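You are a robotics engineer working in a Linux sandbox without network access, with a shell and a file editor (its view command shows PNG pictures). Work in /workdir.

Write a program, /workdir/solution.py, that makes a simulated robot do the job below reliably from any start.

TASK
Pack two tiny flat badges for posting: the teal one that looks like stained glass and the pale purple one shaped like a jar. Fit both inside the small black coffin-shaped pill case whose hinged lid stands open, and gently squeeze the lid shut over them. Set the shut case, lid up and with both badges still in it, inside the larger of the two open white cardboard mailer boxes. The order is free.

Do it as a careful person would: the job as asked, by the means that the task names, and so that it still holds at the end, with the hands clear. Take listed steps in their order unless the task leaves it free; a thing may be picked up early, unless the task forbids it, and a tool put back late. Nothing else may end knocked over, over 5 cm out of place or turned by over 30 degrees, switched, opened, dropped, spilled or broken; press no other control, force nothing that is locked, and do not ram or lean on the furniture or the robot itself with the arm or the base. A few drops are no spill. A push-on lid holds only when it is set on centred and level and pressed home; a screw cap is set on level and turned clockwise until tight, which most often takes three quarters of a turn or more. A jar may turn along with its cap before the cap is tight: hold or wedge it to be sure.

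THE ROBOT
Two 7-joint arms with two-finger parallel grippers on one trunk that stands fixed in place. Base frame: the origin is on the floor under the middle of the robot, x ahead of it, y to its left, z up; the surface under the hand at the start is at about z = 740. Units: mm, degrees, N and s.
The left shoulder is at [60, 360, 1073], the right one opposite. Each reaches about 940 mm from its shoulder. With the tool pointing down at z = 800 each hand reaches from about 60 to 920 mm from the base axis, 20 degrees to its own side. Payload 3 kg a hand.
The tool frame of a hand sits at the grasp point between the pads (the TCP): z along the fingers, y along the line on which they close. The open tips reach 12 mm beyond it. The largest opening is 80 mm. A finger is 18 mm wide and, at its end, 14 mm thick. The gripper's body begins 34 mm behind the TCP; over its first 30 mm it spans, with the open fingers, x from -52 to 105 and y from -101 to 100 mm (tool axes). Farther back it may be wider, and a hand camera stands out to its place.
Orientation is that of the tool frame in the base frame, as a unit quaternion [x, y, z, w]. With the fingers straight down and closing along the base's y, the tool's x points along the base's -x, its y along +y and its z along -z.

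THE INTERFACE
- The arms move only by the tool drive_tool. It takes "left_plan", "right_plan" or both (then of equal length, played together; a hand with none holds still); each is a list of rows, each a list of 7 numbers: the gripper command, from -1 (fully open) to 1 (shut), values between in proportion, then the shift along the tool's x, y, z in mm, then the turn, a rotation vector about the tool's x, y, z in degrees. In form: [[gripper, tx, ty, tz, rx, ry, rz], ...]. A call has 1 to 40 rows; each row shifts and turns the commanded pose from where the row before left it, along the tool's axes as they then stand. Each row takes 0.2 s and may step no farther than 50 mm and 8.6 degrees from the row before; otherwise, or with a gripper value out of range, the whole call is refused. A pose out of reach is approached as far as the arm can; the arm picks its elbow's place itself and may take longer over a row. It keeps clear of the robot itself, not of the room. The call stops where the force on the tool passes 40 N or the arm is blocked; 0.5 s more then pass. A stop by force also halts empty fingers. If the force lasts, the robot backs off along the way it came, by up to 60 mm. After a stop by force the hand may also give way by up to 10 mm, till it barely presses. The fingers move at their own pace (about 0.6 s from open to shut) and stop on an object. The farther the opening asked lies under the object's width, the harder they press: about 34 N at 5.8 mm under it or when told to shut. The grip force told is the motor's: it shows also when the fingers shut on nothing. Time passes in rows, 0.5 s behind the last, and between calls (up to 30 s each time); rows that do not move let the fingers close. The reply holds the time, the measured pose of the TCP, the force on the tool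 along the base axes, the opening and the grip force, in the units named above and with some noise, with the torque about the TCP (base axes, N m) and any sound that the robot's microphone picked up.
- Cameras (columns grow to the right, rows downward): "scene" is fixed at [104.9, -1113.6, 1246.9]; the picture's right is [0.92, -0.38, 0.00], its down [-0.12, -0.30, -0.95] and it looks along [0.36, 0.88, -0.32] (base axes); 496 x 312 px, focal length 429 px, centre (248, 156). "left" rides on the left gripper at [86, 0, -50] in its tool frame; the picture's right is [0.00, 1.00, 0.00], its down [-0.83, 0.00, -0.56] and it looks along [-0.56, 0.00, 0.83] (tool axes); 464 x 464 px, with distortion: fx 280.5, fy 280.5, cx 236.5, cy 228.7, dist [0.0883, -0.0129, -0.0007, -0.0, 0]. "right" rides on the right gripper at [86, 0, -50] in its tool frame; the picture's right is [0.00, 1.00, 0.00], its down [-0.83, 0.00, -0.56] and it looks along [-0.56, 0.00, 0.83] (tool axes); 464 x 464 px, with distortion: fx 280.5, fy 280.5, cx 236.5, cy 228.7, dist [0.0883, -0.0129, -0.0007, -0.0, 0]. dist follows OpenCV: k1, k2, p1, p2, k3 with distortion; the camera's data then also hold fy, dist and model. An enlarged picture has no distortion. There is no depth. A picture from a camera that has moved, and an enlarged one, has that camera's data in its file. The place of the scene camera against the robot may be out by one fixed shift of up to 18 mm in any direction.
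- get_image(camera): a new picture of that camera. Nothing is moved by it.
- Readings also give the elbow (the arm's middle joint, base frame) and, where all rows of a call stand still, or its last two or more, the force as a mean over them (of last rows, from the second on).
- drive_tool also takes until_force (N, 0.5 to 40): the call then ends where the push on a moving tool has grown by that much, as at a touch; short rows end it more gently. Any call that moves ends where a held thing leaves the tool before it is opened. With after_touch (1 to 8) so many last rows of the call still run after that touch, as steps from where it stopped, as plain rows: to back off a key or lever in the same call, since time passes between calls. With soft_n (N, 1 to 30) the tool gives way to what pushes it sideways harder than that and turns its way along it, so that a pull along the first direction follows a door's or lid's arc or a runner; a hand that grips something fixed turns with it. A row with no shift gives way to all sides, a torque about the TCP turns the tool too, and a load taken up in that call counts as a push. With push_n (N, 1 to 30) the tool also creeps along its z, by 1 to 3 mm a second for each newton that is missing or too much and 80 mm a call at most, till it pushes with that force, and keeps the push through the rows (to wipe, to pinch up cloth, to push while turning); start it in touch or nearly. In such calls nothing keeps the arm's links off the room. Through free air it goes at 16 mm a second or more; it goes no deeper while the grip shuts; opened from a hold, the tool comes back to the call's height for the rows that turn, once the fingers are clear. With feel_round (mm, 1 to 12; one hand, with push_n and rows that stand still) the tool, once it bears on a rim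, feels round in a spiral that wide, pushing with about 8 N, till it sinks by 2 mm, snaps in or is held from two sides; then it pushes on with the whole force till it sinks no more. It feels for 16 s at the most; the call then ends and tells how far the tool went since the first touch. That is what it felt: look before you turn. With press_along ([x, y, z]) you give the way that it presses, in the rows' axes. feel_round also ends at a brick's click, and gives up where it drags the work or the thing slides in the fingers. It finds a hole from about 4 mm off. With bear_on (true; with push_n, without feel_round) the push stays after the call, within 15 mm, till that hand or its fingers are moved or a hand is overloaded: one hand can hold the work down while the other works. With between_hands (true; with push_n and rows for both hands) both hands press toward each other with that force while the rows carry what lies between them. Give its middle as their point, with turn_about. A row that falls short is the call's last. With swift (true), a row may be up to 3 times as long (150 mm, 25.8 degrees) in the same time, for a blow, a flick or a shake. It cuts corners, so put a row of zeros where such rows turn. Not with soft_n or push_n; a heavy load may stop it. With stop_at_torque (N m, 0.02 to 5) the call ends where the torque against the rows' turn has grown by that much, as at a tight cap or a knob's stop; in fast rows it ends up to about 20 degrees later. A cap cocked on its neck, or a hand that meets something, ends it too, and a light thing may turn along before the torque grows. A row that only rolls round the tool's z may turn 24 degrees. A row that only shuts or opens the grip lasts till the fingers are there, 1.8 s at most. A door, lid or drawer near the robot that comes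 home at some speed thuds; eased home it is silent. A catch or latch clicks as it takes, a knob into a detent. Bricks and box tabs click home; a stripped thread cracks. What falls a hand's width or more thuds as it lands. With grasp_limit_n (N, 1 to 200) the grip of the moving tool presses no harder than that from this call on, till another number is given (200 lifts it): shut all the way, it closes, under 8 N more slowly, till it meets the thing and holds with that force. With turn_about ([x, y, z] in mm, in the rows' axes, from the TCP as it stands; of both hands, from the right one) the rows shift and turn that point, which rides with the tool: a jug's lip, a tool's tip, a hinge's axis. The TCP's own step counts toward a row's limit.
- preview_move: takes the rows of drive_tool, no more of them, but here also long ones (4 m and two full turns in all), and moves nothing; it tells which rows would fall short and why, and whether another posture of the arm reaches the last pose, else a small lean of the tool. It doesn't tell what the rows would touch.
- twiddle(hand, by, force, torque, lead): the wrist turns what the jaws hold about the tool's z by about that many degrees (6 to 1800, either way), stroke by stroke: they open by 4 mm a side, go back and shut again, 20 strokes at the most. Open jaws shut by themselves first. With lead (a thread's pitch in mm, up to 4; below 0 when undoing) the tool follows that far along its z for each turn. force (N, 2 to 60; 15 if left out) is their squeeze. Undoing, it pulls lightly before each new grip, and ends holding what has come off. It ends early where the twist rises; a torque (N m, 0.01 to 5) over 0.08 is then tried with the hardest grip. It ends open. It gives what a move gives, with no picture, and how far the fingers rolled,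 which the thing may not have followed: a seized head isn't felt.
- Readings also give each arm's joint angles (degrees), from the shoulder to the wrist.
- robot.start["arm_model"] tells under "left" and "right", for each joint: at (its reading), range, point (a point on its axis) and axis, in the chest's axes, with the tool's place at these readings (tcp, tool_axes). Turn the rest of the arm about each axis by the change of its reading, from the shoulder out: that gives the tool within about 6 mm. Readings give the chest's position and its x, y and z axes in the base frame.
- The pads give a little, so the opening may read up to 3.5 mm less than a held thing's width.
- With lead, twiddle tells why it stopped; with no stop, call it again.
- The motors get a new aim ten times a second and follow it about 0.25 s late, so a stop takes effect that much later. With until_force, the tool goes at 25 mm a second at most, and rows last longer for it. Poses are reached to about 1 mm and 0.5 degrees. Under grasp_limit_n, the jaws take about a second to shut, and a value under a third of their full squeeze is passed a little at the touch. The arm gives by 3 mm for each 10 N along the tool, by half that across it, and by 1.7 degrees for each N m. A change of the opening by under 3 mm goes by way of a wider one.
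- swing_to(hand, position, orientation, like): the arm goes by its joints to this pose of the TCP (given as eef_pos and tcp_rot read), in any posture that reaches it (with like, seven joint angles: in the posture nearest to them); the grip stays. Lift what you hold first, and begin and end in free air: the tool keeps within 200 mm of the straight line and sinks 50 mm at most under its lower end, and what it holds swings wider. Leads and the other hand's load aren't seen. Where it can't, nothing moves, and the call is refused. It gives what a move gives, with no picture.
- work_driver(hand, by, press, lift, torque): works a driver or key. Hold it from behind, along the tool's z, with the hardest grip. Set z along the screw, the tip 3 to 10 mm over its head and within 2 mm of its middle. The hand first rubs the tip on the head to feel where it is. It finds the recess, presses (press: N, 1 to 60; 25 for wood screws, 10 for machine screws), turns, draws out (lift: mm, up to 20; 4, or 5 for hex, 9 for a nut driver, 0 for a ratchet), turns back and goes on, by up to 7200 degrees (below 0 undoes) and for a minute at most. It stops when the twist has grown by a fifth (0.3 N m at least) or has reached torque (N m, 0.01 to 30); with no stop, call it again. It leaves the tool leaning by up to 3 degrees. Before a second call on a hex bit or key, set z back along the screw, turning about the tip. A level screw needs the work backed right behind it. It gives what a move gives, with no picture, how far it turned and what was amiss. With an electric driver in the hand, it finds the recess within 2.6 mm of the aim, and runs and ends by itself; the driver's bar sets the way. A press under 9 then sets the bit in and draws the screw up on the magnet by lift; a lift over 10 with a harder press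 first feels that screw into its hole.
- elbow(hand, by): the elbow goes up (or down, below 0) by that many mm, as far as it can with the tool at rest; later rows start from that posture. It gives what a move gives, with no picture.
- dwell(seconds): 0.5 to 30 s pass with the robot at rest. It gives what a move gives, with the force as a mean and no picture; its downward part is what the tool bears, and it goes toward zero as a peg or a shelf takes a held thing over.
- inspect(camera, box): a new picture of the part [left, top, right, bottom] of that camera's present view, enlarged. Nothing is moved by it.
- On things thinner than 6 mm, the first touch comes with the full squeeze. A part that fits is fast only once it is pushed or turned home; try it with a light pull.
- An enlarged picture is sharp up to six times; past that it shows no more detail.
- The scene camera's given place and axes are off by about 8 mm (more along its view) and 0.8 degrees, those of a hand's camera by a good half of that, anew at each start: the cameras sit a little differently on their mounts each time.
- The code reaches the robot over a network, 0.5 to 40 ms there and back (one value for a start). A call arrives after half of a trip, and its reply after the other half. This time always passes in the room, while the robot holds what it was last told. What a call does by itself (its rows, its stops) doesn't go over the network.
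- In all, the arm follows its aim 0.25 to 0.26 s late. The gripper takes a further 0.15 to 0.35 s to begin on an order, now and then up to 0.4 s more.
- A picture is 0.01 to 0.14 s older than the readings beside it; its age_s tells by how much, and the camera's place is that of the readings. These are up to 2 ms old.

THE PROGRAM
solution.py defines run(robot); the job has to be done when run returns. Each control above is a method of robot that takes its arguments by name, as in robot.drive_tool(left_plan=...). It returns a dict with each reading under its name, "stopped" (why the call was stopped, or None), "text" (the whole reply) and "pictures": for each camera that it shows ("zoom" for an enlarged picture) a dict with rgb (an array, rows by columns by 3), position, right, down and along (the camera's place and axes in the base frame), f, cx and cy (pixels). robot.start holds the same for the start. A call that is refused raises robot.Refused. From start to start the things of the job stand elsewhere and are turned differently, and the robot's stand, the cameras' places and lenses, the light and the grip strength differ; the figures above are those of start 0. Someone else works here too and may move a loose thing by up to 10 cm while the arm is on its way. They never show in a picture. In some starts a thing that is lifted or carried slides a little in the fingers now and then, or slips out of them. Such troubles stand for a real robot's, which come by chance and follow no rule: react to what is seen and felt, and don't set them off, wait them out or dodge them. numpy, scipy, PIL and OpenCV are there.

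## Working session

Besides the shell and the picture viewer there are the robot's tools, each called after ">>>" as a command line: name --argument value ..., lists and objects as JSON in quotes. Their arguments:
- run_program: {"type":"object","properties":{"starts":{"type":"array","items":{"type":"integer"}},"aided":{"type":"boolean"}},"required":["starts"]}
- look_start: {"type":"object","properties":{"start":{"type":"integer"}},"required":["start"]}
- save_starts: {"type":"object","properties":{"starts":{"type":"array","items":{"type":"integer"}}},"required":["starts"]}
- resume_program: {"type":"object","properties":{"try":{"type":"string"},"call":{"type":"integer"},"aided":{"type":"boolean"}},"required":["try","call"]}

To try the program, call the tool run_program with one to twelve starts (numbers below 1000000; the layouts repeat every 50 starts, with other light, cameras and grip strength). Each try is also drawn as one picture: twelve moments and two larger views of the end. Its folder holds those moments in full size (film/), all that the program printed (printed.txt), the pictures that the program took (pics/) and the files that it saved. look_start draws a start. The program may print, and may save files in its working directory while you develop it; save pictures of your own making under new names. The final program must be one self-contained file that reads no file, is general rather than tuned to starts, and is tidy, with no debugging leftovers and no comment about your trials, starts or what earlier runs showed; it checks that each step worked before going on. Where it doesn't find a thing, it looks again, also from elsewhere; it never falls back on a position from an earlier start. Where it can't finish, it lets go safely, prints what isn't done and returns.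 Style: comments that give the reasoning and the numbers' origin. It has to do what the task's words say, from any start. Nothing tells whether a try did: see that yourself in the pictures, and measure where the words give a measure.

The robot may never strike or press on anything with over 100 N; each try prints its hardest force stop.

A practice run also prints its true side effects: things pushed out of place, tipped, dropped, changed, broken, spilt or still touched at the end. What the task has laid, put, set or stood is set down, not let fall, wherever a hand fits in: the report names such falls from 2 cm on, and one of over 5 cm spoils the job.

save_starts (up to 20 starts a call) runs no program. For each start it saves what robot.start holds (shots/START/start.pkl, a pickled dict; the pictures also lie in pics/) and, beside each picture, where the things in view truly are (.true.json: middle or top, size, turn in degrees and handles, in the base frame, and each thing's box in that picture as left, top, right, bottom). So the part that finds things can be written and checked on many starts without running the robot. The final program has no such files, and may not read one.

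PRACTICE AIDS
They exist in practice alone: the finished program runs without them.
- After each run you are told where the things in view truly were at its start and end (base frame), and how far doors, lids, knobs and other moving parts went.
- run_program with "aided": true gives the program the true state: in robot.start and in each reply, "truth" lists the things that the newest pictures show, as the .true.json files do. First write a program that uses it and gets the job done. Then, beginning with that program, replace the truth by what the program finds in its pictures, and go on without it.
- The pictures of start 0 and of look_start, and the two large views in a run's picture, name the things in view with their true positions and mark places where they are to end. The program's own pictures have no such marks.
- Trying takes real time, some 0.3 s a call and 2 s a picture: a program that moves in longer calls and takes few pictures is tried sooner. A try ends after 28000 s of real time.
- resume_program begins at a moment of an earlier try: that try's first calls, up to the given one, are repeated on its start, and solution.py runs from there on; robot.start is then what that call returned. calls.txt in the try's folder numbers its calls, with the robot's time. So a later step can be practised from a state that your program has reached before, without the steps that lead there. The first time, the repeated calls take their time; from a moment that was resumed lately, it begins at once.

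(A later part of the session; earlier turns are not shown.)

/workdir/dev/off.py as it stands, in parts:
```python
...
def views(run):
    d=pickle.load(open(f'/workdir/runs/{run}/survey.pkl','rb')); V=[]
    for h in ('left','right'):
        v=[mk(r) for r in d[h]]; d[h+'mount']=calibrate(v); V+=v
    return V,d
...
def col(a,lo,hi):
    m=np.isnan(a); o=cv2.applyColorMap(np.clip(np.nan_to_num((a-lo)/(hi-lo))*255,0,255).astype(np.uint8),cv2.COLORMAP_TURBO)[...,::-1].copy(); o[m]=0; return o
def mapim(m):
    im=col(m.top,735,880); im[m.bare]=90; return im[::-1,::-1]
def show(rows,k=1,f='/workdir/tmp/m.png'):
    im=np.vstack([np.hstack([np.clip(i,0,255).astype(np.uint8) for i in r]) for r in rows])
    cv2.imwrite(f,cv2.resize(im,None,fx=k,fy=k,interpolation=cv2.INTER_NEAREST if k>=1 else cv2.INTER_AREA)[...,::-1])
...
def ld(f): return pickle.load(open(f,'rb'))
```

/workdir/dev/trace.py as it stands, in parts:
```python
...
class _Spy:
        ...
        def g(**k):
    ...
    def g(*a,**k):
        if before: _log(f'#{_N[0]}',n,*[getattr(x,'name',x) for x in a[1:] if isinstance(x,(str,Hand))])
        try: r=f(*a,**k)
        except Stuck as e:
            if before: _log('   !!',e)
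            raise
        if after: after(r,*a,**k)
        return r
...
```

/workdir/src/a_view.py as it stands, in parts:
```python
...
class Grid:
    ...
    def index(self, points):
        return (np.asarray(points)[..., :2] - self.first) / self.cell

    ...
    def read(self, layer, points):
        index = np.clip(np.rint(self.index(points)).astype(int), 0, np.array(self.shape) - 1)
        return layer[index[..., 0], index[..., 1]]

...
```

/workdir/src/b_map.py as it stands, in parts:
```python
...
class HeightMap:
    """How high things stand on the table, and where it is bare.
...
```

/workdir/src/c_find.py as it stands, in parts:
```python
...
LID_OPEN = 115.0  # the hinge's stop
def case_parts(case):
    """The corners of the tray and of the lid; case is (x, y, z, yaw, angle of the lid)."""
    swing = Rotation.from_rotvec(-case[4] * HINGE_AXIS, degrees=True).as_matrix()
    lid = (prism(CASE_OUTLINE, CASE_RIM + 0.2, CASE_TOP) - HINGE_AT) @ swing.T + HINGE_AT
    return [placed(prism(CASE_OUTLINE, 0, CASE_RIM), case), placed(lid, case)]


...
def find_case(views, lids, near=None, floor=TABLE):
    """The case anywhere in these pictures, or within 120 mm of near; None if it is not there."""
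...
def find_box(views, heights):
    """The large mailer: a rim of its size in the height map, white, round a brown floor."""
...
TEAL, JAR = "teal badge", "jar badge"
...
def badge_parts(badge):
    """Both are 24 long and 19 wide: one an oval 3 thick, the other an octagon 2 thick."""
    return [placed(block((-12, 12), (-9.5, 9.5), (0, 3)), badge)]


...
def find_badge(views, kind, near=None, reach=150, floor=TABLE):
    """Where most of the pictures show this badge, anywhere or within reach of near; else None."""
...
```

```bash
cd /workdir && cat mk.sh dev/trace.py dev/ed.py dev/off.py dev/x2.py dev/x1.py dev/lg.sh; ls dev runs; cat dev/plan0.py | head -60
```

```text
cd /workdir; if [ "$1" = final ]; then cat src/*.py > solution.py; else cat src/*.py dev/trace.py > solution.py; fi; python -c "import solution" && wc -l solution.py


# ======== development trace (not part of the program)
import pickle as _pk, time as _tm
np.set_printoptions(suppress=True,precision=1,linewidth=220)
_T={}; _N=[0]
def _log(*a):
    with open('log.txt','a') as f: print(*a,file=f)
class _Spy:
    def __init__(s,r): s.r=r; s.start=r.start
    def __getattr__(s,n):
        f=getattr(s.r,n)
        def g(**k):
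            r=f(**k); _N[0]+=1
            for e in (r.get('truth') or []): _T[e['name']]=e
            if n=='drive_tool':
                h='left' if 'left_plan' in k else 'right'; ex=[l for l in r['text'].split('\n') if not l.startswith(("left","right","chest","time","stops so"))]
                ex=[l[:22]+'..touch' if 'as much as was asked' in l else l for l in ex]
                with open('moves.txt','a') as o: print(_N[0],r['time_s'],h[0],len(k[h+'_plan']),r[h+'_eef_pos'],r[h+'_finger_gap'],r[h+'_grasp_force'],r[h+'_ft_force'],*ex,file=o)
                if ex: _log('     ',_N[0],r[h+'_eef_pos'],r[h+'_finger_gap'],*ex)
            return r
        return g
def _tr(name):
    e=_T.get({CASE:'hinged pill case',TEAL:'stained glass badge',JAR:'skull jar badge'}[name])
    return e and (e['centre'],e['yaw'],e.get('tilt'),name==CASE and _T.get('pill case lid',{}).get('now')) or ''
def _wrap(cls,n,after=None,before=True):
    f=getattr(cls,n) if cls else globals()[n]
    def g(*a,**k):
        if before: _log(f'#{_N[0]}',n,*[getattr(x,'name',x) for x in a[1:] if isinstance(x,(str,Hand))])
        try: r=f(*a,**k)
        except Stuck as e:
            if before: _log('   !!',e)
            raise
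        if after: after(r,*a,**k)
        return r
    setattr(cls,n,g) if cls else globals().__setitem__(n,g)
def _save(tag,*x): _pk.dump(x,open(f'{_N[0]:03d}_{tag}.pkl','wb'))
def _slim(v):
    d=dict(v.__dict__); d.pop('grey'); return d
for _n in 'look_round slide_case pick_badge lay_badge squeeze_lid lift_case stow_case put_down'.split(): _wrap(Job,_n)
_wrap(Job,'survey',lambda r,j:_log('  ',j.case,j.loose,j.box))
def _sg(r,j,name,views,near):
    _log(f'   {_N[0]} sight',name,r,'' if r is None or name!=CASE else round(fit_case(views,r,(1.5,))[1],2),_tr(name)); _save('sight',name,[_slim(v) for v in views],near,r,_tr(name))
_wrap(Job,'sight',_sg,False)
_wrap(Job,'choose',lambda r,j,name,ways,spot,*a:_log('   way',r[0].name,r[1].poses[0].yaw,r[1].poses[0].pitch,r[1].poses[0].roll,r[1].poses[0].gap,round(j.room_for(name,spot[2]).clearance(*r[1].at(spot)))),False)
_wrap(None,'plan_drag',lambda r,*a:_log('   drag',r and (r[0].name,r[1].poses[0].yaw,r[1].poses[0].pitch,r[1].poses[0].roll,r[1].poses[0].gap,r[2])),False)
_wrap(None,'lies_in',lambda r,*a:_log('   lies_in',r,_tr(a[1])),False)
_wrap(None,'fit_box',lambda r,v,*a:len(v)==1 and (_log(f'   {_N[0]} box',r),_save('box',_slim(v[0]),a[0])),False)
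_wrap(Load,'slid',lambda r,l,v:(_log('   slid',r),_save('slid',_slim(l.picture),_slim(v),l.shape)),False)
_wrap(Hand,'grip',lambda r,h,*a:_log('   grip',h.pose.tcp,h.pose.gap),False)
_wrap(None,'find_fallen',lambda r,*a:_log('   fallen',r),False)
_hm=HeightMap.__init__
def _h(s,views,loose):
    _hm(s,views,loose); _save('map',s.top,s.bare)
HeightMap.__init__=_h
_run=run
def run(robot): _run(_Spy(robot))
def sub(f,a,b):
    s=open(f).read(); assert s.count(a)==1,(f,s.count(a),a); open(f,'w').write(s.replace(a,b))
def cut(f,a,b,new):
    s=open(f).read(); i=s.index(a); j=s.index(b,i) if b else len(s); open(f,'w').write(s[:i]+new+s[j:])
A,B,C,D,E,F=['/workdir/src/'+n+'.py' for n in ('a_view','b_map','c_find','d_plan','e_hand','f_job')]
import sys,pickle,time,glob,os,warnings,types
warnings.simplefilter('ignore')
exec(''.join(open(f).read() for f in sorted(glob.glob('/workdir/src/*.py'))))
np.set_printoptions(suppress=True,precision=2,linewidth=200)
CT=np.array([[0,1,0],[-.8265,0,-.5629],[-.5629,0,.8265]]).T
def mk(r,mount=np.zeros(6),gap=80):
    p=list(r['pictures'].values())[0]
    R=Rotation.from_matrix(np.column_stack([p['right'],p['down'],p['along']])@CT.T).as_matrix()
    return View(p,mount,p['position']-R@CAMERA_AT,R,gap)
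def views(run):
    d=pickle.load(open(f'/workdir/runs/{run}/survey.pkl','rb')); V=[]
    for h in ('left','right'):
        v=[mk(r) for r in d[h]]; d[h+'mount']=calibrate(v); V+=v
    return V,d
def tr(d,name):
    for r in d['left']+d['right']:
        for e in r['truth']:
            if e['name']==name: return e
def hands():
    r=types.SimpleNamespace(start=pickle.load(open('/workdir/shots/3/start.pkl','rb')))
    return Hand(r,'left'),Hand(r,'right')
def col(a,lo,hi):
    m=np.isnan(a); o=cv2.applyColorMap(np.clip(np.nan_to_num((a-lo)/(hi-lo))*255,0,255).astype(np.uint8),cv2.COLORMAP_TURBO)[...,::-1].copy(); o[m]=0; return o
def mapim(m):
    im=col(m.top,735,880); im[m.bare]=90; return im[::-1,::-1]
def show(rows,k=1,f='/workdir/tmp/m.png'):
    im=np.vstack([np.hstack([np.clip(i,0,255).astype(np.uint8) for i in r]) for r in rows])
    cv2.imwrite(f,cv2.resize(im,None,fx=k,fy=k,interpolation=cv2.INTER_NEAREST if k>=1 else cv2.INTER_AREA)[...,::-1])
def draw(v,parts,common=False,im=None,c=(255,255,0)):
    im=v.rgb.copy() if im is None else im
    mix,n=outline_of(v,parts,common)
    for u in v.project(mix@np.vstack(parts)):
        if 0<=u[0]<im.shape[1]-1 and 0<=u[1]<im.shape[0]-1: im[int(round(u[1])),int(round(u[0]))]=c
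    return im
def fat(d):
    v=View.__new__(View); v.__dict__.update(d); v.grey=v.rgb.mean(axis=2,dtype=np.float32); return v
def ld(f): return pickle.load(open(f,'rb'))
exec(open('/workdir/dev/off.py').read())
L,R=hands()
def hm(run):
    top,bare=ld(f'/workdir/runs/{run}/048_map.pkl'); m=HeightMap.__new__(HeightMap); m.top,m.bare=top,bare; return m
def best(ways,spot,hs,room):
    return max([room.clearance(*w.at(spot)) for w in ways if any(h.reaches(*w.at(spot)) for h in hs)]+[-1])
if __name__=='__main__':
  ims=[]
  for run,marks in (('014_start8',[(652,180,740,32,115)]),('014_start33',[(655,173,740,313,115)]),('014_start9',[(570,125,740,-96.6,115)])):
    m=hm(run); room=Room(m); k=3
    im=cv2.resize(mapim(m)[::-1,::-1][70:290,270:440].copy(),None,fx=k,fy=k,interpolation=cv2.INTER_NEAREST)
    px=lambda p:tuple(int(v) for v in ((m.grid.index(p)-[70,270]+.5)*k)[::-1])
    n=0
    for x in range(520,760,12):
        for y in range(70,260,12):
            b=(-1,0)
            for yaw in range(0,360,15):
                s=np.array([x,y,740,yaw,115.])
                if room.on_table(placed(CASE_FOOT,s))<10: continue
                v=best(LAY_WAYS,s,[R],room)
                if v>b[0]: v=min(v,best(LIFT_WAYS,s,[R],room))
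                if v>b[0]: v=min(v,best(SQUEEZE_WAYS,s,[R,L],room))
                if v>b[0]: b=(v,yaw)
            if b[0]>=5:
                c=(255,255,255) if b[0]>=12 else (255,0,255); p=np.array([x,y,0.])
                cv2.line(im,px(p),px(p+5*heading(b[1])),c,1); cv2.circle(im,px(p),2,c,-1)
    for s in marks:
        for P in case_parts(np.array(s,float)): cv2.polylines(im,[cv2.convexHull(np.array([px(p) for p in P]))],True,(0,0,0),1)
    if run.endswith('t9'): cv2.circle(im,px([516,102]),16,(0,0,0),1)
    ims.append(im[::-1,::-1])
  show([ims],.9)
exec(open('/workdir/dev/off.py').read())
L,R=hands()
for yawl in (0,1):
  way=LIFT_WAYS[yawl]; case=np.array([600,100,740,0,0.]); p=way.at(case)[0]
  load=Load(CASE,way,case,(np.vstack(case_parts(case))-p.tcp)@p.axes,30,None)
  for box in ((799.9,-110.6,761,47.9),(801,-160.5,761,47.7),(750,-111,762,47.7)):
    o=sorted(stow_ways(np.array(box),load,0,R),key=lambda o:-o[0])
    ends=[distance_to(pl) for pl in box_ends()]
    print(yawl,box,[(round(s,1),q.tcp[0],q.yaw,q.pitch,round(R.spare_reach(q.at(np.array(box)))),round(R.spare_reach(q.at(np.array(box)).raised(150))),round(min(e(q.points(hand_points(46))).min() for e in ends))) for s,q in o[:2]])
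# compact log: sh dev/lg.sh RUN [from] [to]
grep -v "^ *[0-9]* \[.*stops so far: [0-9]*, the hardest at [0-9]* N$" /workdir/runs/$1/log.txt | sed 's/array//g; s/np.float64//g; s/  */ /g; s/\.0\b//g; s/, False)/)/; s/stops so far: [0-9]*, the hardest at [0-9]* N//' | cut -c1-170 | sed -n "${2:-1},${3:-400}p"
dev:
bd.py
calall.py
e1.py
e2.py
e3.py
ed.py
geo.py
hm.py
hm2.py
lg.sh
lib0.py
mont.py
off.py
old_survey.py
plan0.py
sm.py
survey_job.py
t1.py
t10.py
t2.py
t3.py
t4.py
t5.py
t6.py
t7.py
t8.py
t9.py
trace.py
u1.py
u2.py
u3.py
u4.py
u5.py
u6.py
u7.py
v1.py
v10.py
v11.py
v2.py
v3.py
v4.py
v5.py
v6.py
v7.py
v8.py
v9.py
w1.py
w2.py
x1.py
x2.py

runs:
002_start1
004_start0
005_start1
006_start0
007_start1
008_start0
008_start12
008_start13
008_start16
008_start17
008_start2
008_start21
008_start29
008_start34
008_start39
008_start4
008_start9
009_start0
010_start10
010_start13
010_start5
010_start8
011_start13
011_start5
012_start13
012_start2
013_start0
013_start13
013_start2
014_start13
014_start16
014_start21
014_start33
014_start38
014_start5
014_start8
014_start9
exec(open('/workdir/dev/off.py').read())
import json
def layout(s):
    T={}
    for c in ('scene','left','right'):
        for t in json.load(open(f'/workdir/shots/{s}/pics/000_{c}.true.json'))['things']: T[t['name']]=t
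    c=T['hinged pill case']; case=np.r_[c['centre'][:2],740,c['yaw']-6.6,115]
    bs=[np.r_[T[n]['centre'][:2],740,T[n]['yaw']+off] for n,off in (('stained glass badge',0),('skull jar badge',0)) if n in T]
    b=T.get('large white mailer box'); b=(b.get('top') or b['centre']) if b else [750,-161]
    return case,bs,np.r_[b[:2],762,47.7]
_m={}
def heights(box):
    run='011_start13' if box[0]>775 else '011_start5'
    top,bare,c,B,b=pickle.load(open(f'/workdir/tmp/map_{run}.pkl','rb'))
    sh=np.rint((box[:2]-b[:2])/2).astype(int)
    m=HeightMap.__new__(HeightMap); m.top=ndimage.shift(top,sh,order=0,mode='nearest'); m.bare=ndimage.shift(bare,sh,order=0,mode='nearest')
    return m
L,R=hands()
```

```bash
cd /workdir && ls runs/014_start8 | head -30; ls shots | wc -l; ls shots/3; du -sh runs; df -h . | tail -1
```

```text
048_map.pkl
051_sight.pkl
062_sight.pkl
065_sight.pkl
074_sight.pkl
079_sight.pkl
089_sight.pkl
100_sight.pkl
105_sight.pkl
115_sight.pkl
126_sight.pkl
131_sight.pkl
141_sight.pkl
152_sight.pkl
157_sight.pkl
168_sight.pkl
171_sight.pkl
181_sight.pkl
190_sight.pkl
193_sight.pkl
203_sight.pkl
212_sight.pkl
215_sight.pkl
225_sight.pkl
230_sight.pkl
240_sight.pkl
245_sight.pkl
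255_sight.pkl
260_sight.pkl
270_sight.pkl
40
pics
start.pkl
995M	runs
/dev/vda        252G  2.5G   79G   4% /
```

```bash
cd /workdir && sh dev/lg.sh 014_start8 1 40; echo; sh dev/lg.sh 014_start9 1 8; echo; sh dev/lg.sh 014_start33 1 60
```

```text
#0 survey
 [652.2 179.9 740. 32.1 115. ] {'teal badge': ([ 489. , -359.3, 740. , 30.6]), 'jar badge': ([429. , 33. , 740. , 73.1])} [ 801.4 -109.7 759.4 47.7]
#48 slide_case
 drag None
 drag ('left', 0, 0, 0, 80, (([664.2, 179.9, 740. , 32.1, 115. ]), ([676.2, 179.9, 740. , 32.1, 115. ])))
 51 sight pill case [651.5 179.6 740. 32.5 115. ] 0.91 ([653, 181, 748], 39, 0, 115)
 !! the pill case is no longer under the hand
#53 look_round pill case
 62 sight pill case [651. 111.2 740. 2.4 115. ] 0.81 ([652, 112, 748], 9, 0, 115)
#62 slide_case
 drag None
 drag ('left', 165, 0, 0, 80, (([633. , 123.2, 740. , 2.4, 115. ]), ([615. , 135.2, 740. , 2.4, 115. ])))
 65 sight pill case None ([652, 112, 748], 9, 0, 115)
 !! the pill case is not where it was
#65 look_round pill case
 74 sight pill case [651.1 111.5 740. 2.5 115. ] 0.8 ([652, 112, 748], 9, 0, 115)
#74 slide_case
 drag None
 drag ('right', 195, 0, 0, 80, (([639.1, 123.5, 740. , 2.5, 115. ]), ([627.1, 135.5, 740. , 2.5, 115. ])))
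 79 sight pill case [652.7 113.7 740. 4. 115. ] 0.59 ([652, 112, 748], 9, 0, 115)
 89 sight pill case None ([635, 127, 748], 22, 0, 115)
#89 look_round pill case
 100 sight pill case [634.2 125. 740. 14.8 115. ] 0.91 ([635, 127, 748], 22, 0, 115)
#100 slide_case
 drag None
 drag ('right', 195, 0, 0, 80, (([622.2, 125. , 740. , 14.8, 115. ]), ([610.2, 125. , 740. , 14.8, 115. ])))
 105 sight pill case [635.2 127.9 740. 16.5 115. ] 0.61 ([635, 127, 748], 22, 0, 115)
 115 sight pill case None ([618, 129, 748], 34, 0, 115)
#115 look_round pill case
 126 sight pill case [617.5 127.6 740. 27.1 115. ] 0.87 ([618, 129, 748], 34, 0, 115)
#126 slide_case
 drag None
 drag ('right', 180, 0, 0, 80, (([617.5, 139.6, 740. , 27.1, 115. ]), ([617.5, 151.6, 740. , 27.1, 115. ])))
 131 sight pill case [617.8 130.1 740. 27. 115. ] 0.53 ([618, 129, 748], 34, 0, 115)
 141 sight pill case None ([620, 136, 748], 32, 0, 115)
#141 look_round pill case
 152 sight pill case [619.3 134. 740. 25.5 115. ] 0.9 ([620, 136, 748], 32, 0, 115)
#152 slide_case
 drag None
 drag ('right', 180, 0, 0, 80, (([619.3, 146. , 740. , 25.5, 115. ]), ([619.3, 158. , 740. , 25.5, 115. ])))

#0 survey
 [570.3 125.6 740. 263.3 115. ] {'teal badge': ([ 402.9, -188.9, 740. , -2.2]), 'jar badge': ([515.9, 102.7, 740. , 62.6])} [ 750.8 -109.7 761.8 47.8]
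#48 slide_case
 drag None
 drag None
 !! there is no free way to slide the case along
#48 slide_case
 drag None

#0 survey
 [654.9 172.8 740. 313.3 115. ] {'teal badge': ([ 534.9, -322.3, 740. , 12. ]), 'jar badge': ([ 435.5, -105.2, 740. , -45. ])} [ 799.9 -110.8 761. 47.7]
#48 slide_case
 drag ('left', 0, 0, 0, 20, (([642.9, 172.8, 740. , 313.3, 115. ]), ([630.9, 172.8, 740. , 313.3, 115. ])))
 51 sight pill case [654.4 173.8 740. 313.2 115. ] 0.99 ([656, 173, 748], -40, 0, 115)
 61 sight pill case [636.5 178.5 740. 312.5 115. ] 0.96 ([638, 178, 748], -41, 0, 115)
#61 slide_case
 drag ('left', 0, 0, 0, 20, (([636.5, 172.5, 740. , 320. , 115. ]), ([636.5, 166.5, 740. , 327.5, 115. ])))
 64 sight pill case [636.3 178.4 740. 312.5 115. ] 1 ([638, 178, 748], -41, 0, 115)
 74 sight pill case [639.5 167.7 740. 326.2 115. ] 0.98 ([641, 167, 748], -27, 0, 115)
#74 pick_badge teal badge
 way left 270 -20 0 38 38
 77 sight teal badge [ 535.4 -319.5 740. 12. ] ([536, -321, 741], 19, 0)
 81 [535.7, -316, 754.6] 37.6 stopped in row 11 (lef..touch
 83 [535.7, -316, 754.8] 34.2 stopped in row 1 (left hand): the force on the tool passed its limit at 40 N (the readings are from after the stop); the commanded pose is n
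 !! the fingers shut to 0 mm, which is not the teal badge
#83 look_round teal badge
 94 sight teal badge [ 534.6 -327.3 740. 19. ] ([536, -326, 741], 18, 0)
#94 pick_badge teal badge
 way left 270 -20 0 38 50
 99 sight teal badge [ 535.1 -324.2 740. 19. ] ([536, -326, 741], 18, 0)
 103 [534.5, -321.8, 754.8] 38.8 stopped in row 8 (left..touch
 !! the fingers shut to 0 mm, which is not the teal badge
#105 look_round teal badge
 116 sight teal badge [ 537.8 -331.2 740. 18.5] ([539, -330, 741], 21, 0)
#116 pick_badge teal badge
 way left 315 -20 0 38 42
 121 sight teal badge [ 537.4 -329.9 740. 18.5] ([539, -330, 741], 21, 0)
 125 [533.8, -328.4, 754.6] 37.8 stopped in row 10 (lef..touch
 !! the fingers shut to 0 mm, which is not the teal badge
#127 look_round teal badge
 138 sight teal badge [ 547.7 -327.7 740. 34.8] ([549, -327, 741], 34, 0)
#138 pick_badge teal badge
 way left 285 -20 0 38 38
 143 sight teal badge [ 547.6 -325.5 740. 34.8] ([549, -327, 741], 34, 0)
 147 [544.3, -321.7, 754.5] 38.3 stopped in row 14 (lef..touch
 !! the fingers shut to 0 mm, which is not the teal badge
#149 look_round teal badge
 160 sight teal badge [ 551.5 -328.7 740. 30.9] ([553, -328, 741], 35, 0)
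#160 pick_badge teal badge
 way left 270 -20 0 38 46
 165 sight teal badge [ 551.6 -326.5 740. 30.9] ([553, -328, 741], 35, 0)
 169 [550.1, -323.2, 754.8] 37.7 stopped in row 13 (lef..touch
 !! the fingers shut to 0 mm, which is not the teal badge
#171 look_round teal badge
 182 sight teal badge [ 549.7 -337. 740. 28.5] ([551, -336, 741], 30, 0)
#182 slide_case
 drag ('right', 180, 0, 0, 20, (([633.5, 167.7, 740. , 326.2, 115. ]), ([627.5, 167.7, 740. , 326.2, 115. ])))
 185 sight pill case [638.7 167.4 740. 326.5 115. ] 0.81 ([641, 167, 748], -27, 0, 115)
 195 sight pill case [630.3 168.8 740. 325.3 115. ] 0.76 ([632, 169, 748], -28, 0, 115)
#195 pick_badge teal badge
 way right 0 0 0 38 51
 198 sight teal badge [ 549.5 -337.7 740. 28.5] ([551, -336, 741], 30, 0)
 202 [549.6, -337, 752.4] 38.1 stopped in row 13 (rig..touch
 grip [ 548.9 -337.5 752.5] 18.4
#206 lay_badge right
 way right 180 0 0 26 27
 209 sight pill case [630.6 168.8 740. 325.2 115. ] 0.75 ([632, 169, 748], -28, 0, 115)
 slid -0.5
 213 [632.9, 173.3, 755.4] 18.5 stopped in row 25 (rig..touch
```

```bash
cd /workdir && cat > dev/y1.py <<'E'
exec(open('/workdir/dev/off.py').read())
# cache the whole survey result per run
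for run in sys.argv[1:]:
    V,d=views(run); t=time.time()
    case=find_case(V,[LID_OPEN]); B={k:find_badge(V,k) for k in (TEAL,JAR)}
    loose=case_parts(case)+[p for b in B.values() if b is not None for p in badge_parts(b)]
    m=HeightMap(V,loose); box=find_box(V,m)
    pickle.dump((m.top,m.bare,case,B,box),open(f'/workdir/tmp/sv_{run}.pkl','wb')); print(run,case,B,box,round(time.time()-t))
E
(python dev/y1.py 008_start0 008_start12 008_start13 008_start16 008_start17 008_start2 008_start21 > tmp/a.txt &  python dev/y1.py 008_start29 008_start34 008_start39 008_start4 008_start9 011_start13 011_start5 > tmp/b.txt; wait); cat tmp/a.txt tmp/b.txt | sed 's/array//g; s/  */ /g'
```

```text
008_start0 [563.02 121.99 740. -5.25 115. ] {'teal badge': ([ 461.99, -345.22, 740. , 33.76]), 'jar badge': ([370.56, -82.93, 740. , -66.63])} [ 701.06 -160.61 761.23 47.76] 13
008_start12 [724.82 144.08 740. 214.9 115. ] {'teal badge': ([ 527.84, -360.49, 740. , 7.88]), 'jar badge': ([591.78, 70.05, 740. , -59.73])} [ 801.51 -159.74 759.01 47.87] 14
008_start13 [743.94 105.13 740. 340.79 115. ] {'teal badge': ([ 553.56, -364.65, 740. , 33.47]), 'jar badge': ([ 485.66, -126.26, 740. , 57.13])} [ 803.31 -160.2 759.66 47.81] 13
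008_start16 [556. 69.42 740. 86.67 115. ] {'teal badge': ([ 447.5 , -324.06, 740. , -66.25]), 'jar badge': ([523.2 , 134.06, 740. , -13.96])} [ 751.5 -161.45 762.62 48.06] 13
008_start17 [718.92 150.02 740. 353.56 115. ] {'teal badge': ([ 521.82, -323.72, 740. , -3.93]), 'jar badge': ([ 427.11, -144.43, 740. , 1.5 ])} [ 803.17 -161.62 757.89 47.92] 14
008_start2 [637.4 86.28 740. 173.31 115. ] {'teal badge': ([ 412.92, -263. , 740. , -89.14]), 'jar badge': ([ 439.02, -206.71, 740. , -18.06])} [ 750.65 -211.06 761.56 47.78] 14
008_start21 [542.96 153.06 740. 333.94 115. ] {'teal badge': ([ 388.91, -111.09, 740. , 71.21]), 'jar badge': ([382.95, -67.1 , 740. , -0.85])} [ 752.41 -110.29 760.68 47.84] 15
008_start29 [612.05 114.3 740. 249.96 115. ] {'teal badge': ([342.97, -90.37, 740. , -8.15]), 'jar badge': ([510.42, 98.45, 740. , 40.76])} [ 700.93 -160.79 760.77 47.82] 13
008_start34 [653.11 46.83 740. 347.21 115. ] {'teal badge': ([ 515.81, -399.5 , 740. , -40.9 ]), 'jar badge': ([ 448.23, -140.42, 740. , 54.73])} [ 751.27 -210.21 760.23 47.7 ] 14
008_start39 [658.01 67.12 740. 99.22 115. ] {'teal badge': ([ 540.78, -454.89, 740. , 87.83]), 'jar badge': ([561.71, 28.45, 740. , 10.13])} [ 801.62 -210.14 758.63 47.81] 14
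008_start4 [509.88 116.39 740. 1.09 115. ] {'teal badge': ([316.46, -95.57, 740. , -4.9 ]), 'jar badge': ([402.27, -66.68, 740. , -89.79])} [ 701.01 -160.67 761.5 47.77] 14
008_start9 [570.3 125.29 740. 263.01 115. ] {'teal badge': ([ 403.43, -189.12, 740. , -0.78]), 'jar badge': ([516.56, 102.68, 740. , 63.49])} [ 751.53 -109.92 760.57 47.74] 14
011_start13 [744.79 105.13 740. 340.53 115. ] {'teal badge': ([ 553.55, -364.82, 740. , 31.89]), 'jar badge': ([ 485.5 , -126.77, 740. , 59.07])} [ 801.45 -160.28 760.17 47.71] 15
011_start5 [515. 89.13 740. 312.43 115. ] {'teal badge': ([ 323.82, -186.13, 740. , -83.6 ]), 'jar badge': ([397.62, -29.63, 740. , 14.07])} [ 700.55 -161.3 758.91 47.65] 16
```

```bash
cd /workdir && cat > dev/y2.py <<'E'
exec(open('/workdir/dev/off.py').read())
def sv(run):
    top,bare,case,B,box=ld(f'/workdir/tmp/sv_{run}.pkl'); m=HeightMap.__new__(HeightMap); m.top,m.bare=top,bare; return m,case,B,box
if __name__=='__main__':
    ims=[]
    for run in sys.argv[1:]:
        m,case,B,box=sv(run); im=mapim(m)[::-1,::-1].copy()
        for P in case_parts(case)+[p for b in B.values() for p in badge_parts(b)]:
            cv2.polylines(im,[cv2.convexHull(np.rint(m.grid.index(P)[:,::-1]).astype(np.int32))],True,(255,255,255),1)
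        ims.append(im[::-1,::-1][:,20:-30])
    show([ims[:3],ims[3:6]])
E
python dev/y2.py 008_start0 008_start12 008_start9 008_start29 008_start16 011_start5
```

```text
(no output)
```

View /workdir/tmp/m.png

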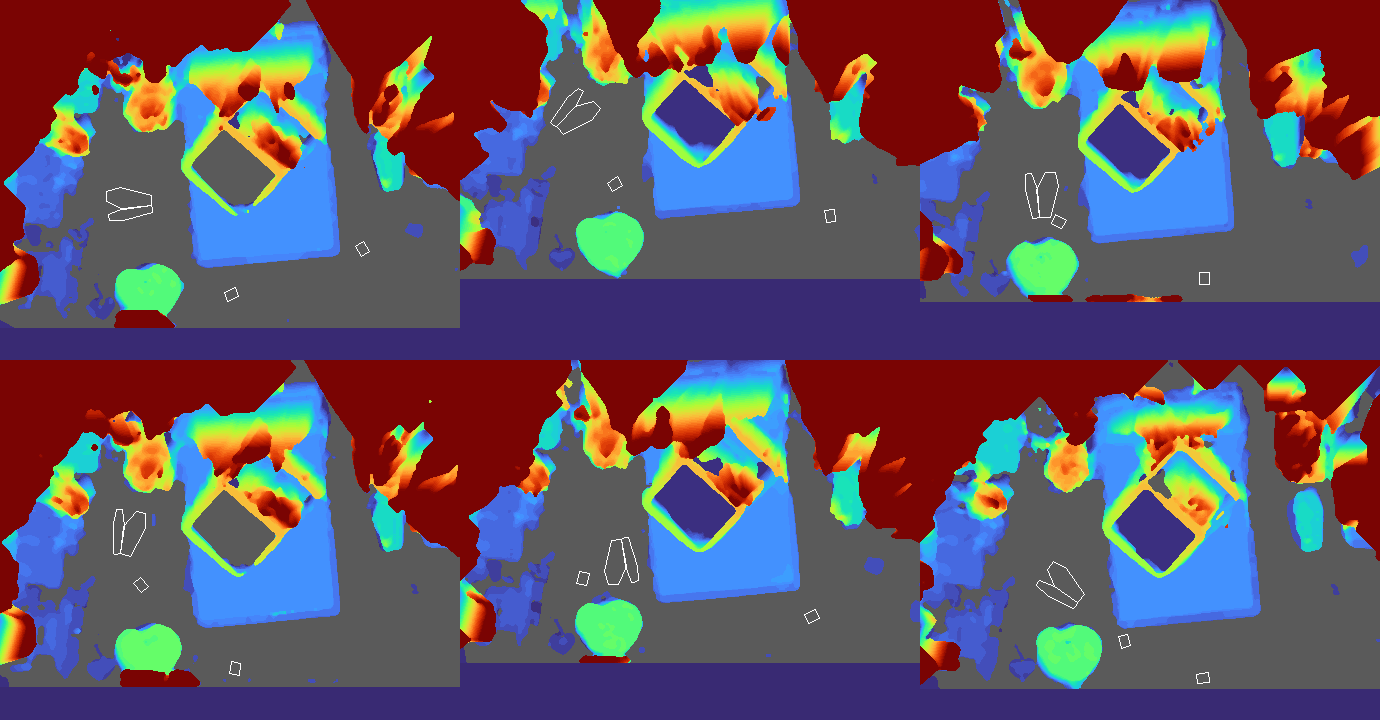

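View /workdir/runs/014_start9/film.png

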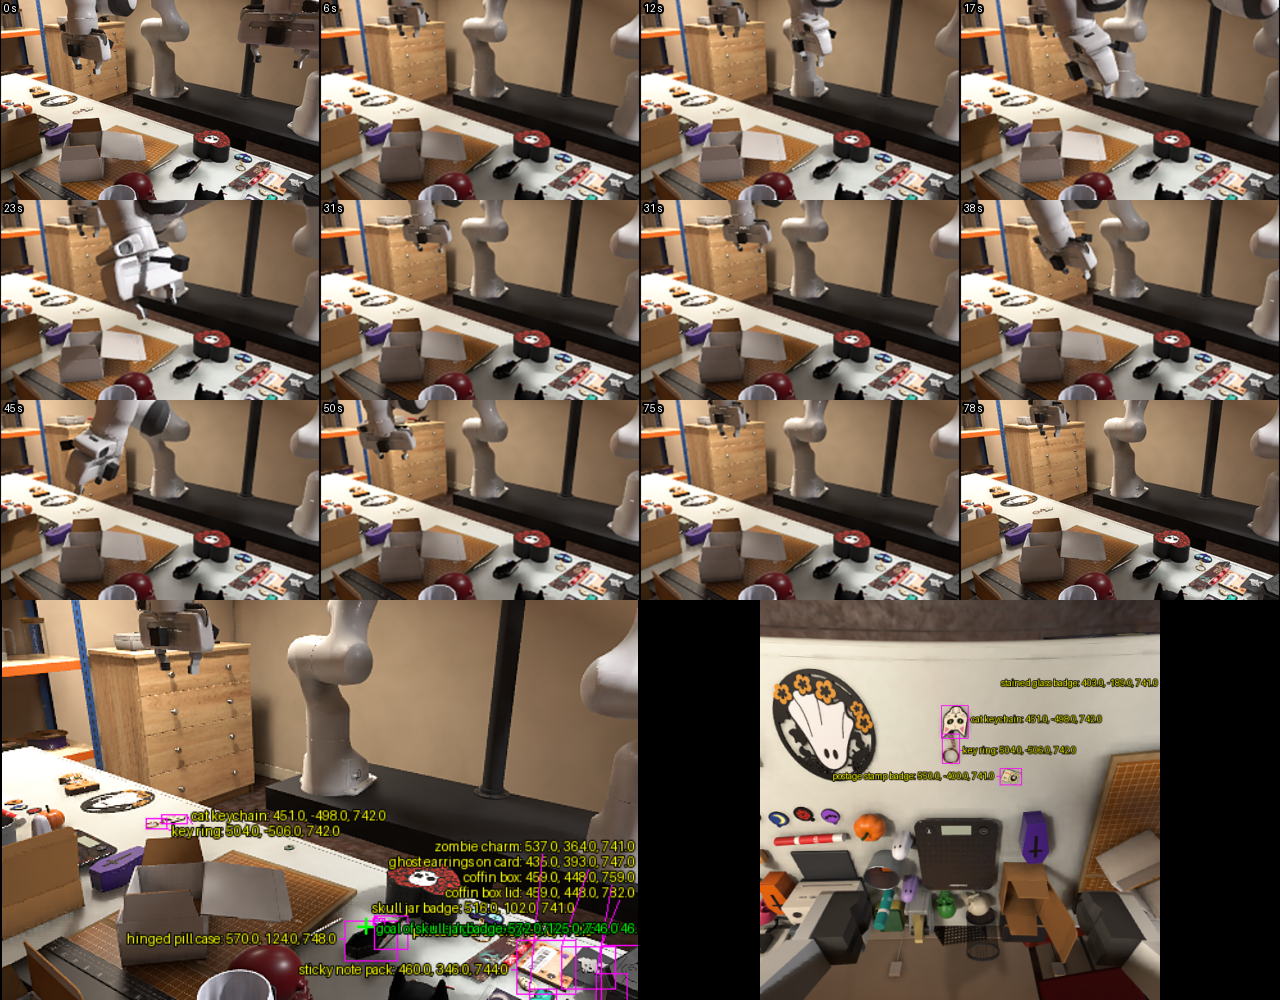

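```bash
cd /workdir && for r in 013_start0 013_start13 014_start13 014_start16 014_start21 014_start5 012_start13; do echo == $r; sh dev/lg.sh $r | grep -A3 "drag (" | grep -v "^#\|^--" | cut -c1-130; done; grep -A12 "^5[3-9] \|^6[01] " runs/014_start33/moves.txt | head -12
```

```text
== 013_start0
 drag ('right', 180, 0, 0, 20, (([557.1, 128. , 740. , -5.2, 115.3]), ([551.1, 134. , 740. , -5.2, 115.3])))
 51 sight pill case [561.6 121.8 740. -5.5 115.3] 0.63 ([564, 122, 748], 1, 0, 115)
 53 sight pill case None ([564, 122, 748], 1, 0, 115)
 !! the pill case does not show where it was
 drag ('right', 180, 0, 0, 20, (([557.1, 128. , 740. , -5.3, 115.4]), ([551.1, 134. , 740. , -5.3, 115.4])))
 69 sight pill case [561.8 122. 740. -5.5 115.7] 0.63 ([564, 122, 748], 1, 0, 115)
 71 sight pill case None ([564, 122, 748], 1, 0, 115)
 !! the pill case does not show where it was
 drag ('right', 180, 0, 0, 20, (([557.1, 127.9, 740. , -5.3, 115.4]), ([551.1, 133.9, 740. , -5.3, 115.4])))
 87 sight pill case [561.9 122. 740. -5.5 115.8] 0.65 ([564, 122, 748], 1, 0, 115)
 89 sight pill case None ([564, 122, 748], 1, 0, 115)
 !! the pill case does not show where it was
 drag ('right', 180, 0, 0, 20, (([557.1, 128. , 740. , -5.3, 115.3]), ([551.1, 134. , 740. , -5.3, 115.3])))
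 105 sight pill case [561.9 121.9 740. -5.4 116.3] 0.68 ([564, 122, 748], 1, 0, 115)
 107 sight pill case None ([564, 122, 748], 1, 0, 115)
 !! the pill case does not show where it was
 drag ('right', 180, 0, 0, 20, (([557.2, 127.8, 740. , -5.3, 115.3]), ([551.2, 133.8, 740. , -5.3, 115.3])))
 123 sight pill case [562. 122. 740. -5.4 116.4] 0.67 ([564, 122, 748], 1, 0, 115)
 125 sight pill case [562.9 122.5 740. -4.6 113.4] 0.6 ([564, 122, 748], 1, 0, 115)
 133 sight pill case [552.2 130.2 740. -3.2 116.3] 0.68 ([554, 131, 748], 4, 0, 115)
== 013_start13
 drag ('right', 330, 0, 0, 80, (([709. , 111. , 740. , 340.7, 115.8]), ([673. , 117. , 740. , 340.7, 115.8])))
 51 sight pill case [745.2 106.1 740. 340.6 114.6] 0.89 ([746, 106, 748], -13, 0, 115)
 53 sight pill case [744.7 106.3 740. 340.9 114.3] 0.92 ([746, 106, 748], -13, 0, 115)
 61 sight pill case [684.5 122.3 740. 14.8 115. ] 0.98 ([685, 123, 748], 22, 0, 115)
 drag ('left', 180, 0, 0, 20, (([672.5, 128.3, 740. , 7.3, 115. ]), ([660.5, 134.3, 740. , -0.2, 115. ])))
 66 sight pill case [684.8 122.2 740. 14.6 120.9] 0.72 ([685, 123, 748], 22, 0, 115)
 68 sight pill case [684.8 121.9 740. 14.1 120. ] 0.62 ([685, 123, 748], 22, 0, 115)
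 76 sight pill case [663.2 120. 740. 1.5 120.4] 0.68 ([664, 121, 748], 8, 0, 115)
== 014_start13
 drag ('right', 330, 0, 0, 80, (([708.7, 111.4, 740. , 340.7, 115. ]), ([672.7, 117.4, 740. , 340.7, 115. ])))
 51 sight pill case [745.7 106.2 740. 340.3 115. ] 0.87 ([746, 106, 748], -13, 0, 115)
 !! the pill case is no longer under the hand
 drag ('right', 180, 0, 0, 20, (([659.7, 126.1, 740. , 326.2, 115. ]), ([659.7, 126.1, 740. , 311.2, 115. ])))
 69 sight pill case [659.7 127.3 740. 341.9 115. ] 0.75 ([661, 127, 748], -12, 0, 115)
 79 sight pill case [660.8 126.3 740. 313.4 115. ] 0.74 ([661, 125, 748], -40, 0, 115)
== 014_start16
 drag ('right', 60, 0, -12, 80, (([574.1, 87.6, 740. , 86.2, 115. ]), ([592.1, 105.6, 740. , 86.2, 115. ])))
 51 sight pill case [556.3 68.6 740. 86.9 115. ] 0.83 ([556, 71, 748], 93, 0, 115)
 61 sight pill case [576. 101.8 740. 65.1 115. ] 0.81 ([576, 104, 748], 72, 0, 115)
 drag ('right', 15, 0, 0, 80, (([588. , 107.8, 740. , 65.1, 115. ]), ([600. , 113.8, 740. , 65.1, 115. ])))
 64 sight pill case [576.3 102.1 740. 65.3 115. ] 0.75 ([576, 104, 748], 72, 0, 115)
 74 sight pill case [590.6 113.6 740. 56.6 115. ] 0.87 ([590, 116, 748], 63, 0, 115)
 drag ('left', 180, 0, 0, 20, (([596.6, 107.6, 740. , 56.6, 115. ]), ([602.6, 101.6, 740. , 56.6, 115. ])))
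 79 sight pill case None ([590, 116, 748], 63, 0, 115)
 !! the pill case is not where it was
 drag ('right', 0, 0, 0, 20, (([596.2, 107.8, 740. , 56.5, 115. ]), ([602.2, 101.8, 740. , 56.5, 115. ])))
 93 sight pill case [590.2 113.8 740. 56.8 115. ] 0.97 ([590, 116, 748], 63, 0, 115)
 103 sight pill case [593.5 110. 740. 55.6 115. ] 1 ([593, 112, 748], 62, 0, 114.9)
 drag ('right', 0, 0, 0, 20, (([593.5, 104. , 740. , 55.6, 115. ]), ([593.5, 98. , 740. , 55.6, 115. ])))
 106 sight pill case [593.3 109.8 740. 55.7 115. ] 0.93 ([593, 112, 748], 62, 0, 114.9)
 116 sight pill case [591.3 101.5 740. 54.5 115. ] 0.99 ([591, 103, 748], 61, 0, 114.9)
 drag ('right', 0, 0, 0, 20, (([591.3, 101.5, 740. , 62. , 115. ]), ([591.3, 101.5, 740. , 69.5, 115. ])))
 119 sight pill case [591.3 101.7 740. 54.5 115. ] 1 ([591, 103, 748], 61, 0, 114.9)
 129 sight pill case [590.3 101.9 740. 68.6 115. ] 0.98 ([590, 104, 748], 75, 0, 115)
 drag ('right', 0, 0, 0, 20, (([594.2, 102.6, 740. , 68.8, 115. ]), ([600.2, 102.6, 740. , 68.8, 115. ])))
 154 sight pill case [588.2 102.5 740. 68.9 115. ] 0.97 ([588, 105, 748], 76, 0, 115)
 164 sight pill case [596.7 103.5 740. 70.5 115. ] 0.97 ([597, 105, 748], 77, 0, 115)
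== 014_start21
 drag ('right', 180, 0, 0, 20, (([549., 159., 740., 334., 115.]), ([555., 165., 740., 334., 115.])))
 51 sight pill case [544.3 153.4 740. 334.4 115. ] 0.7 ([545, 153, 748], -19, 0, 115)
 61 sight pill case [554.8 164.3 740. 334.7 115. ] 0.74 ([555, 164, 748], -19, 0, 115)
== 014_start5
 drag ('right', 180, 0, 0, 20, (([515.1, 95.5, 740. , 319.8, 115. ]), ([515.1, 101.5, 740. , 327.3, 115. ])))
 51 sight pill case [515.6 89.4 740. 313.3 115. ] 0.65 ([517, 89, 748], -41, 0, 115)
 61 sight pill case [513.7 100. 740. 329.2 115. ] 0.51 ([515, 99, 748], -26, 0, 115)
== 012_start13
 drag ('right', 330, 0, 0, 80, (([708.8, 111.5, 740. , 340.6, 115.3]), ([672.8, 117.5, 740. , 340.6, 115.3])))
 !! the right hand did not get to [ 711. 84. 1079.]
 drag None
 drag ('right', 330, 0, 0, 80, (([708.8, 111.5, 740. , 340.6, 115.3]), ([672.8, 117.5, 740. , 340.6, 115.3])))
 !! the right hand did not get to [ 711. 84. 1080.]
 drag None
 drag ('right', 330, 0, 0, 80, (([708.8, 111.5, 740. , 340.6, 115.3]), ([672.8, 117.5, 740. , 340.6, 115.3])))
 !! the right hand did not get to [ 711. 84. 1079.]
 drag None
 drag ('right', 330, 0, 0, 80, (([708.8, 111.5, 740. , 340.6, 115.3]), ([672.8, 117.5, 740. , 340.6, 115.3])))
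 !! the right hand did not get to [ 711. 84. 1078.]
 drag None
 drag ('right', 330, 0, 0, 80, (([708.8, 111.5, 740. , 340.6, 115.3]), ([672.8, 117.5, 740. , 340.6, 115.3])))
 !! the right hand did not get to [ 711. 84. 1078.]
 drag None
 drag ('right', 330, 0, 0, 80, (([708.8, 111.5, 740. , 340.6, 115.3]), ([672.8, 117.5, 740. , 340.6, 115.3])))
 !! the right hand did not get to [ 711. 84. 1078.]
 drag None
 drag ('right', 330, 0, 0, 80, (([708.8, 111.5, 740. , 340.6, 115.3]), ([672.8, 117.5, 740. , 340.6, 115.3])))
 !! the right hand did not get to [ 711. 84. 1078.]
 drag None
 drag ('right', 330, 0, 0, 80, (([708.8, 111.5, 740. , 340.6, 115.3]), ([672.8, 117.5, 740. , 340.6, 115.3])))
 !! the right hand did not get to [ 711. 84. 1078.]
 drag None
 drag ('right', 330, 0, 0, 80, (([708.8, 111.5, 740. , 340.6, 115.3]), ([672.8, 117.5, 740. , 340.6, 115.3])))
 !! the right hand did not get to [ 711. 84. 1077.]
 drag None
 drag ('right', 330, 0, 0, 80, (([708.8, 111.5, 740. , 340.6, 115.3]), ([672.8, 117.5, 740. , 340.6, 115.3])))
 !! the right hand did not get to [ 711. 84. 1076.]
 drag None
 drag ('right', 330, 0, 0, 80, (([708.8, 111.5, 740. , 340.6, 115.3]), ([672.8, 117.5, 740. , 340.6, 115.3])))
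 !! the right hand did not get to [ 711. 84. 1075.]
 drag None
 drag ('right', 330, 0, 0, 80, (([708.8, 111.5, 740. , 340.6, 115.3]), ([672.8, 117.5, 740. , 340.6, 115.3])))
 !! the right hand did not get to [ 711. 84. 1075.]
 drag None
 drag ('right', 330, 0, 0, 80, (([708.8, 111.5, 740. , 340.6, 115.3]), ([672.8, 117.5, 740. , 340.6, 115.3])))
 !! the right hand did not get to [ 711. 84. 1074.]
54 80.2 l 8 [657.2, 174.0, 761.2] 19.8 0.0 [-1.1, -0.7, -0.3]
55 82.0 l 4 [657.2, 173.8, 761.2] 40.9 0.0 [-1.0, 0.5, 0.4]
56 83.3 l 4 [644.9, 173.2, 761.9] 40.9 0.1 [0.2, 0.1, 0.2]
57 84.6 l 4 [632.1, 175.5, 762.6] 40.9 0.2 [0.0, -0.3, -0.2]
58 86.3 l 4 [632.1, 175.5, 762.6] 20.0 0.0 [0.8, 0.1, -1.2]
59 87.8 l 5 [632.6, 174.3, 787.0] 20.0 0.0 [-1.7, -0.4, -0.3]
60 89.2 l 4 [632.9, 173.0, 839.7] 20.0 0.0 [0.9, -0.2, 0.1]
62 90.6 l 4 [637.9, 178.8, 839.6] 20.0 0.1 [0.2, 0.2, -0.6]
63 91.5 l 2 [638.4, 178.8, 838.7] 20.0 0.1 [-0.3, -0.4, 0.1]
65 94.3 l 11 [638.5, 179.9, 791.4] 20.0 0.1 [0.0, 0.3, -0.8]
67 96.3 l 7 [638.4, 179.8, 761.6] 20.0 0.0 [-0.1, 0.4, 0.2]
68 98.0 l 4 [638.4, 179.8, 761.7] 40.8 0.0 [-0.5, 0.8, 0.3]
```

```bash
cd /workdir && cat > dev/y3.py <<'E'
exec(open('/workdir/dev/off.py').read())
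ims=[]
for run,case in (('014_start9',(570.3,125.6,740,263.3,115)),('014_start33',(654.9,172.8,740,313.3,115)),('014_start8',(652.2,179.9,740,32.1,115)),('014_start16',(556,69.4,740,86.7,115))):
    top,bare=ld(f'/workdir/runs/{run}/048_map.pkl'); g=HeightMap.grid
    i,j=np.rint(g.index(case)).astype(int); k=4
    im=col(top,738,765); im[bare]=90; im=cv2.resize(im[i-42:i+42,j-42:j+42],None,fx=k,fy=k,interpolation=cv2.INTER_NEAREST)
    for P in case_parts(np.array(case)): cv2.polylines(im,[cv2.convexHull(np.rint((g.index(P)-[i-42,j-42]+.5)[:,::-1]*k).astype(np.int32))],True,(255,255,255),1)
    ims.append(im[::-1,::-1])
show([ims])
E
python dev/y3.py
```

```text
(no output)
```

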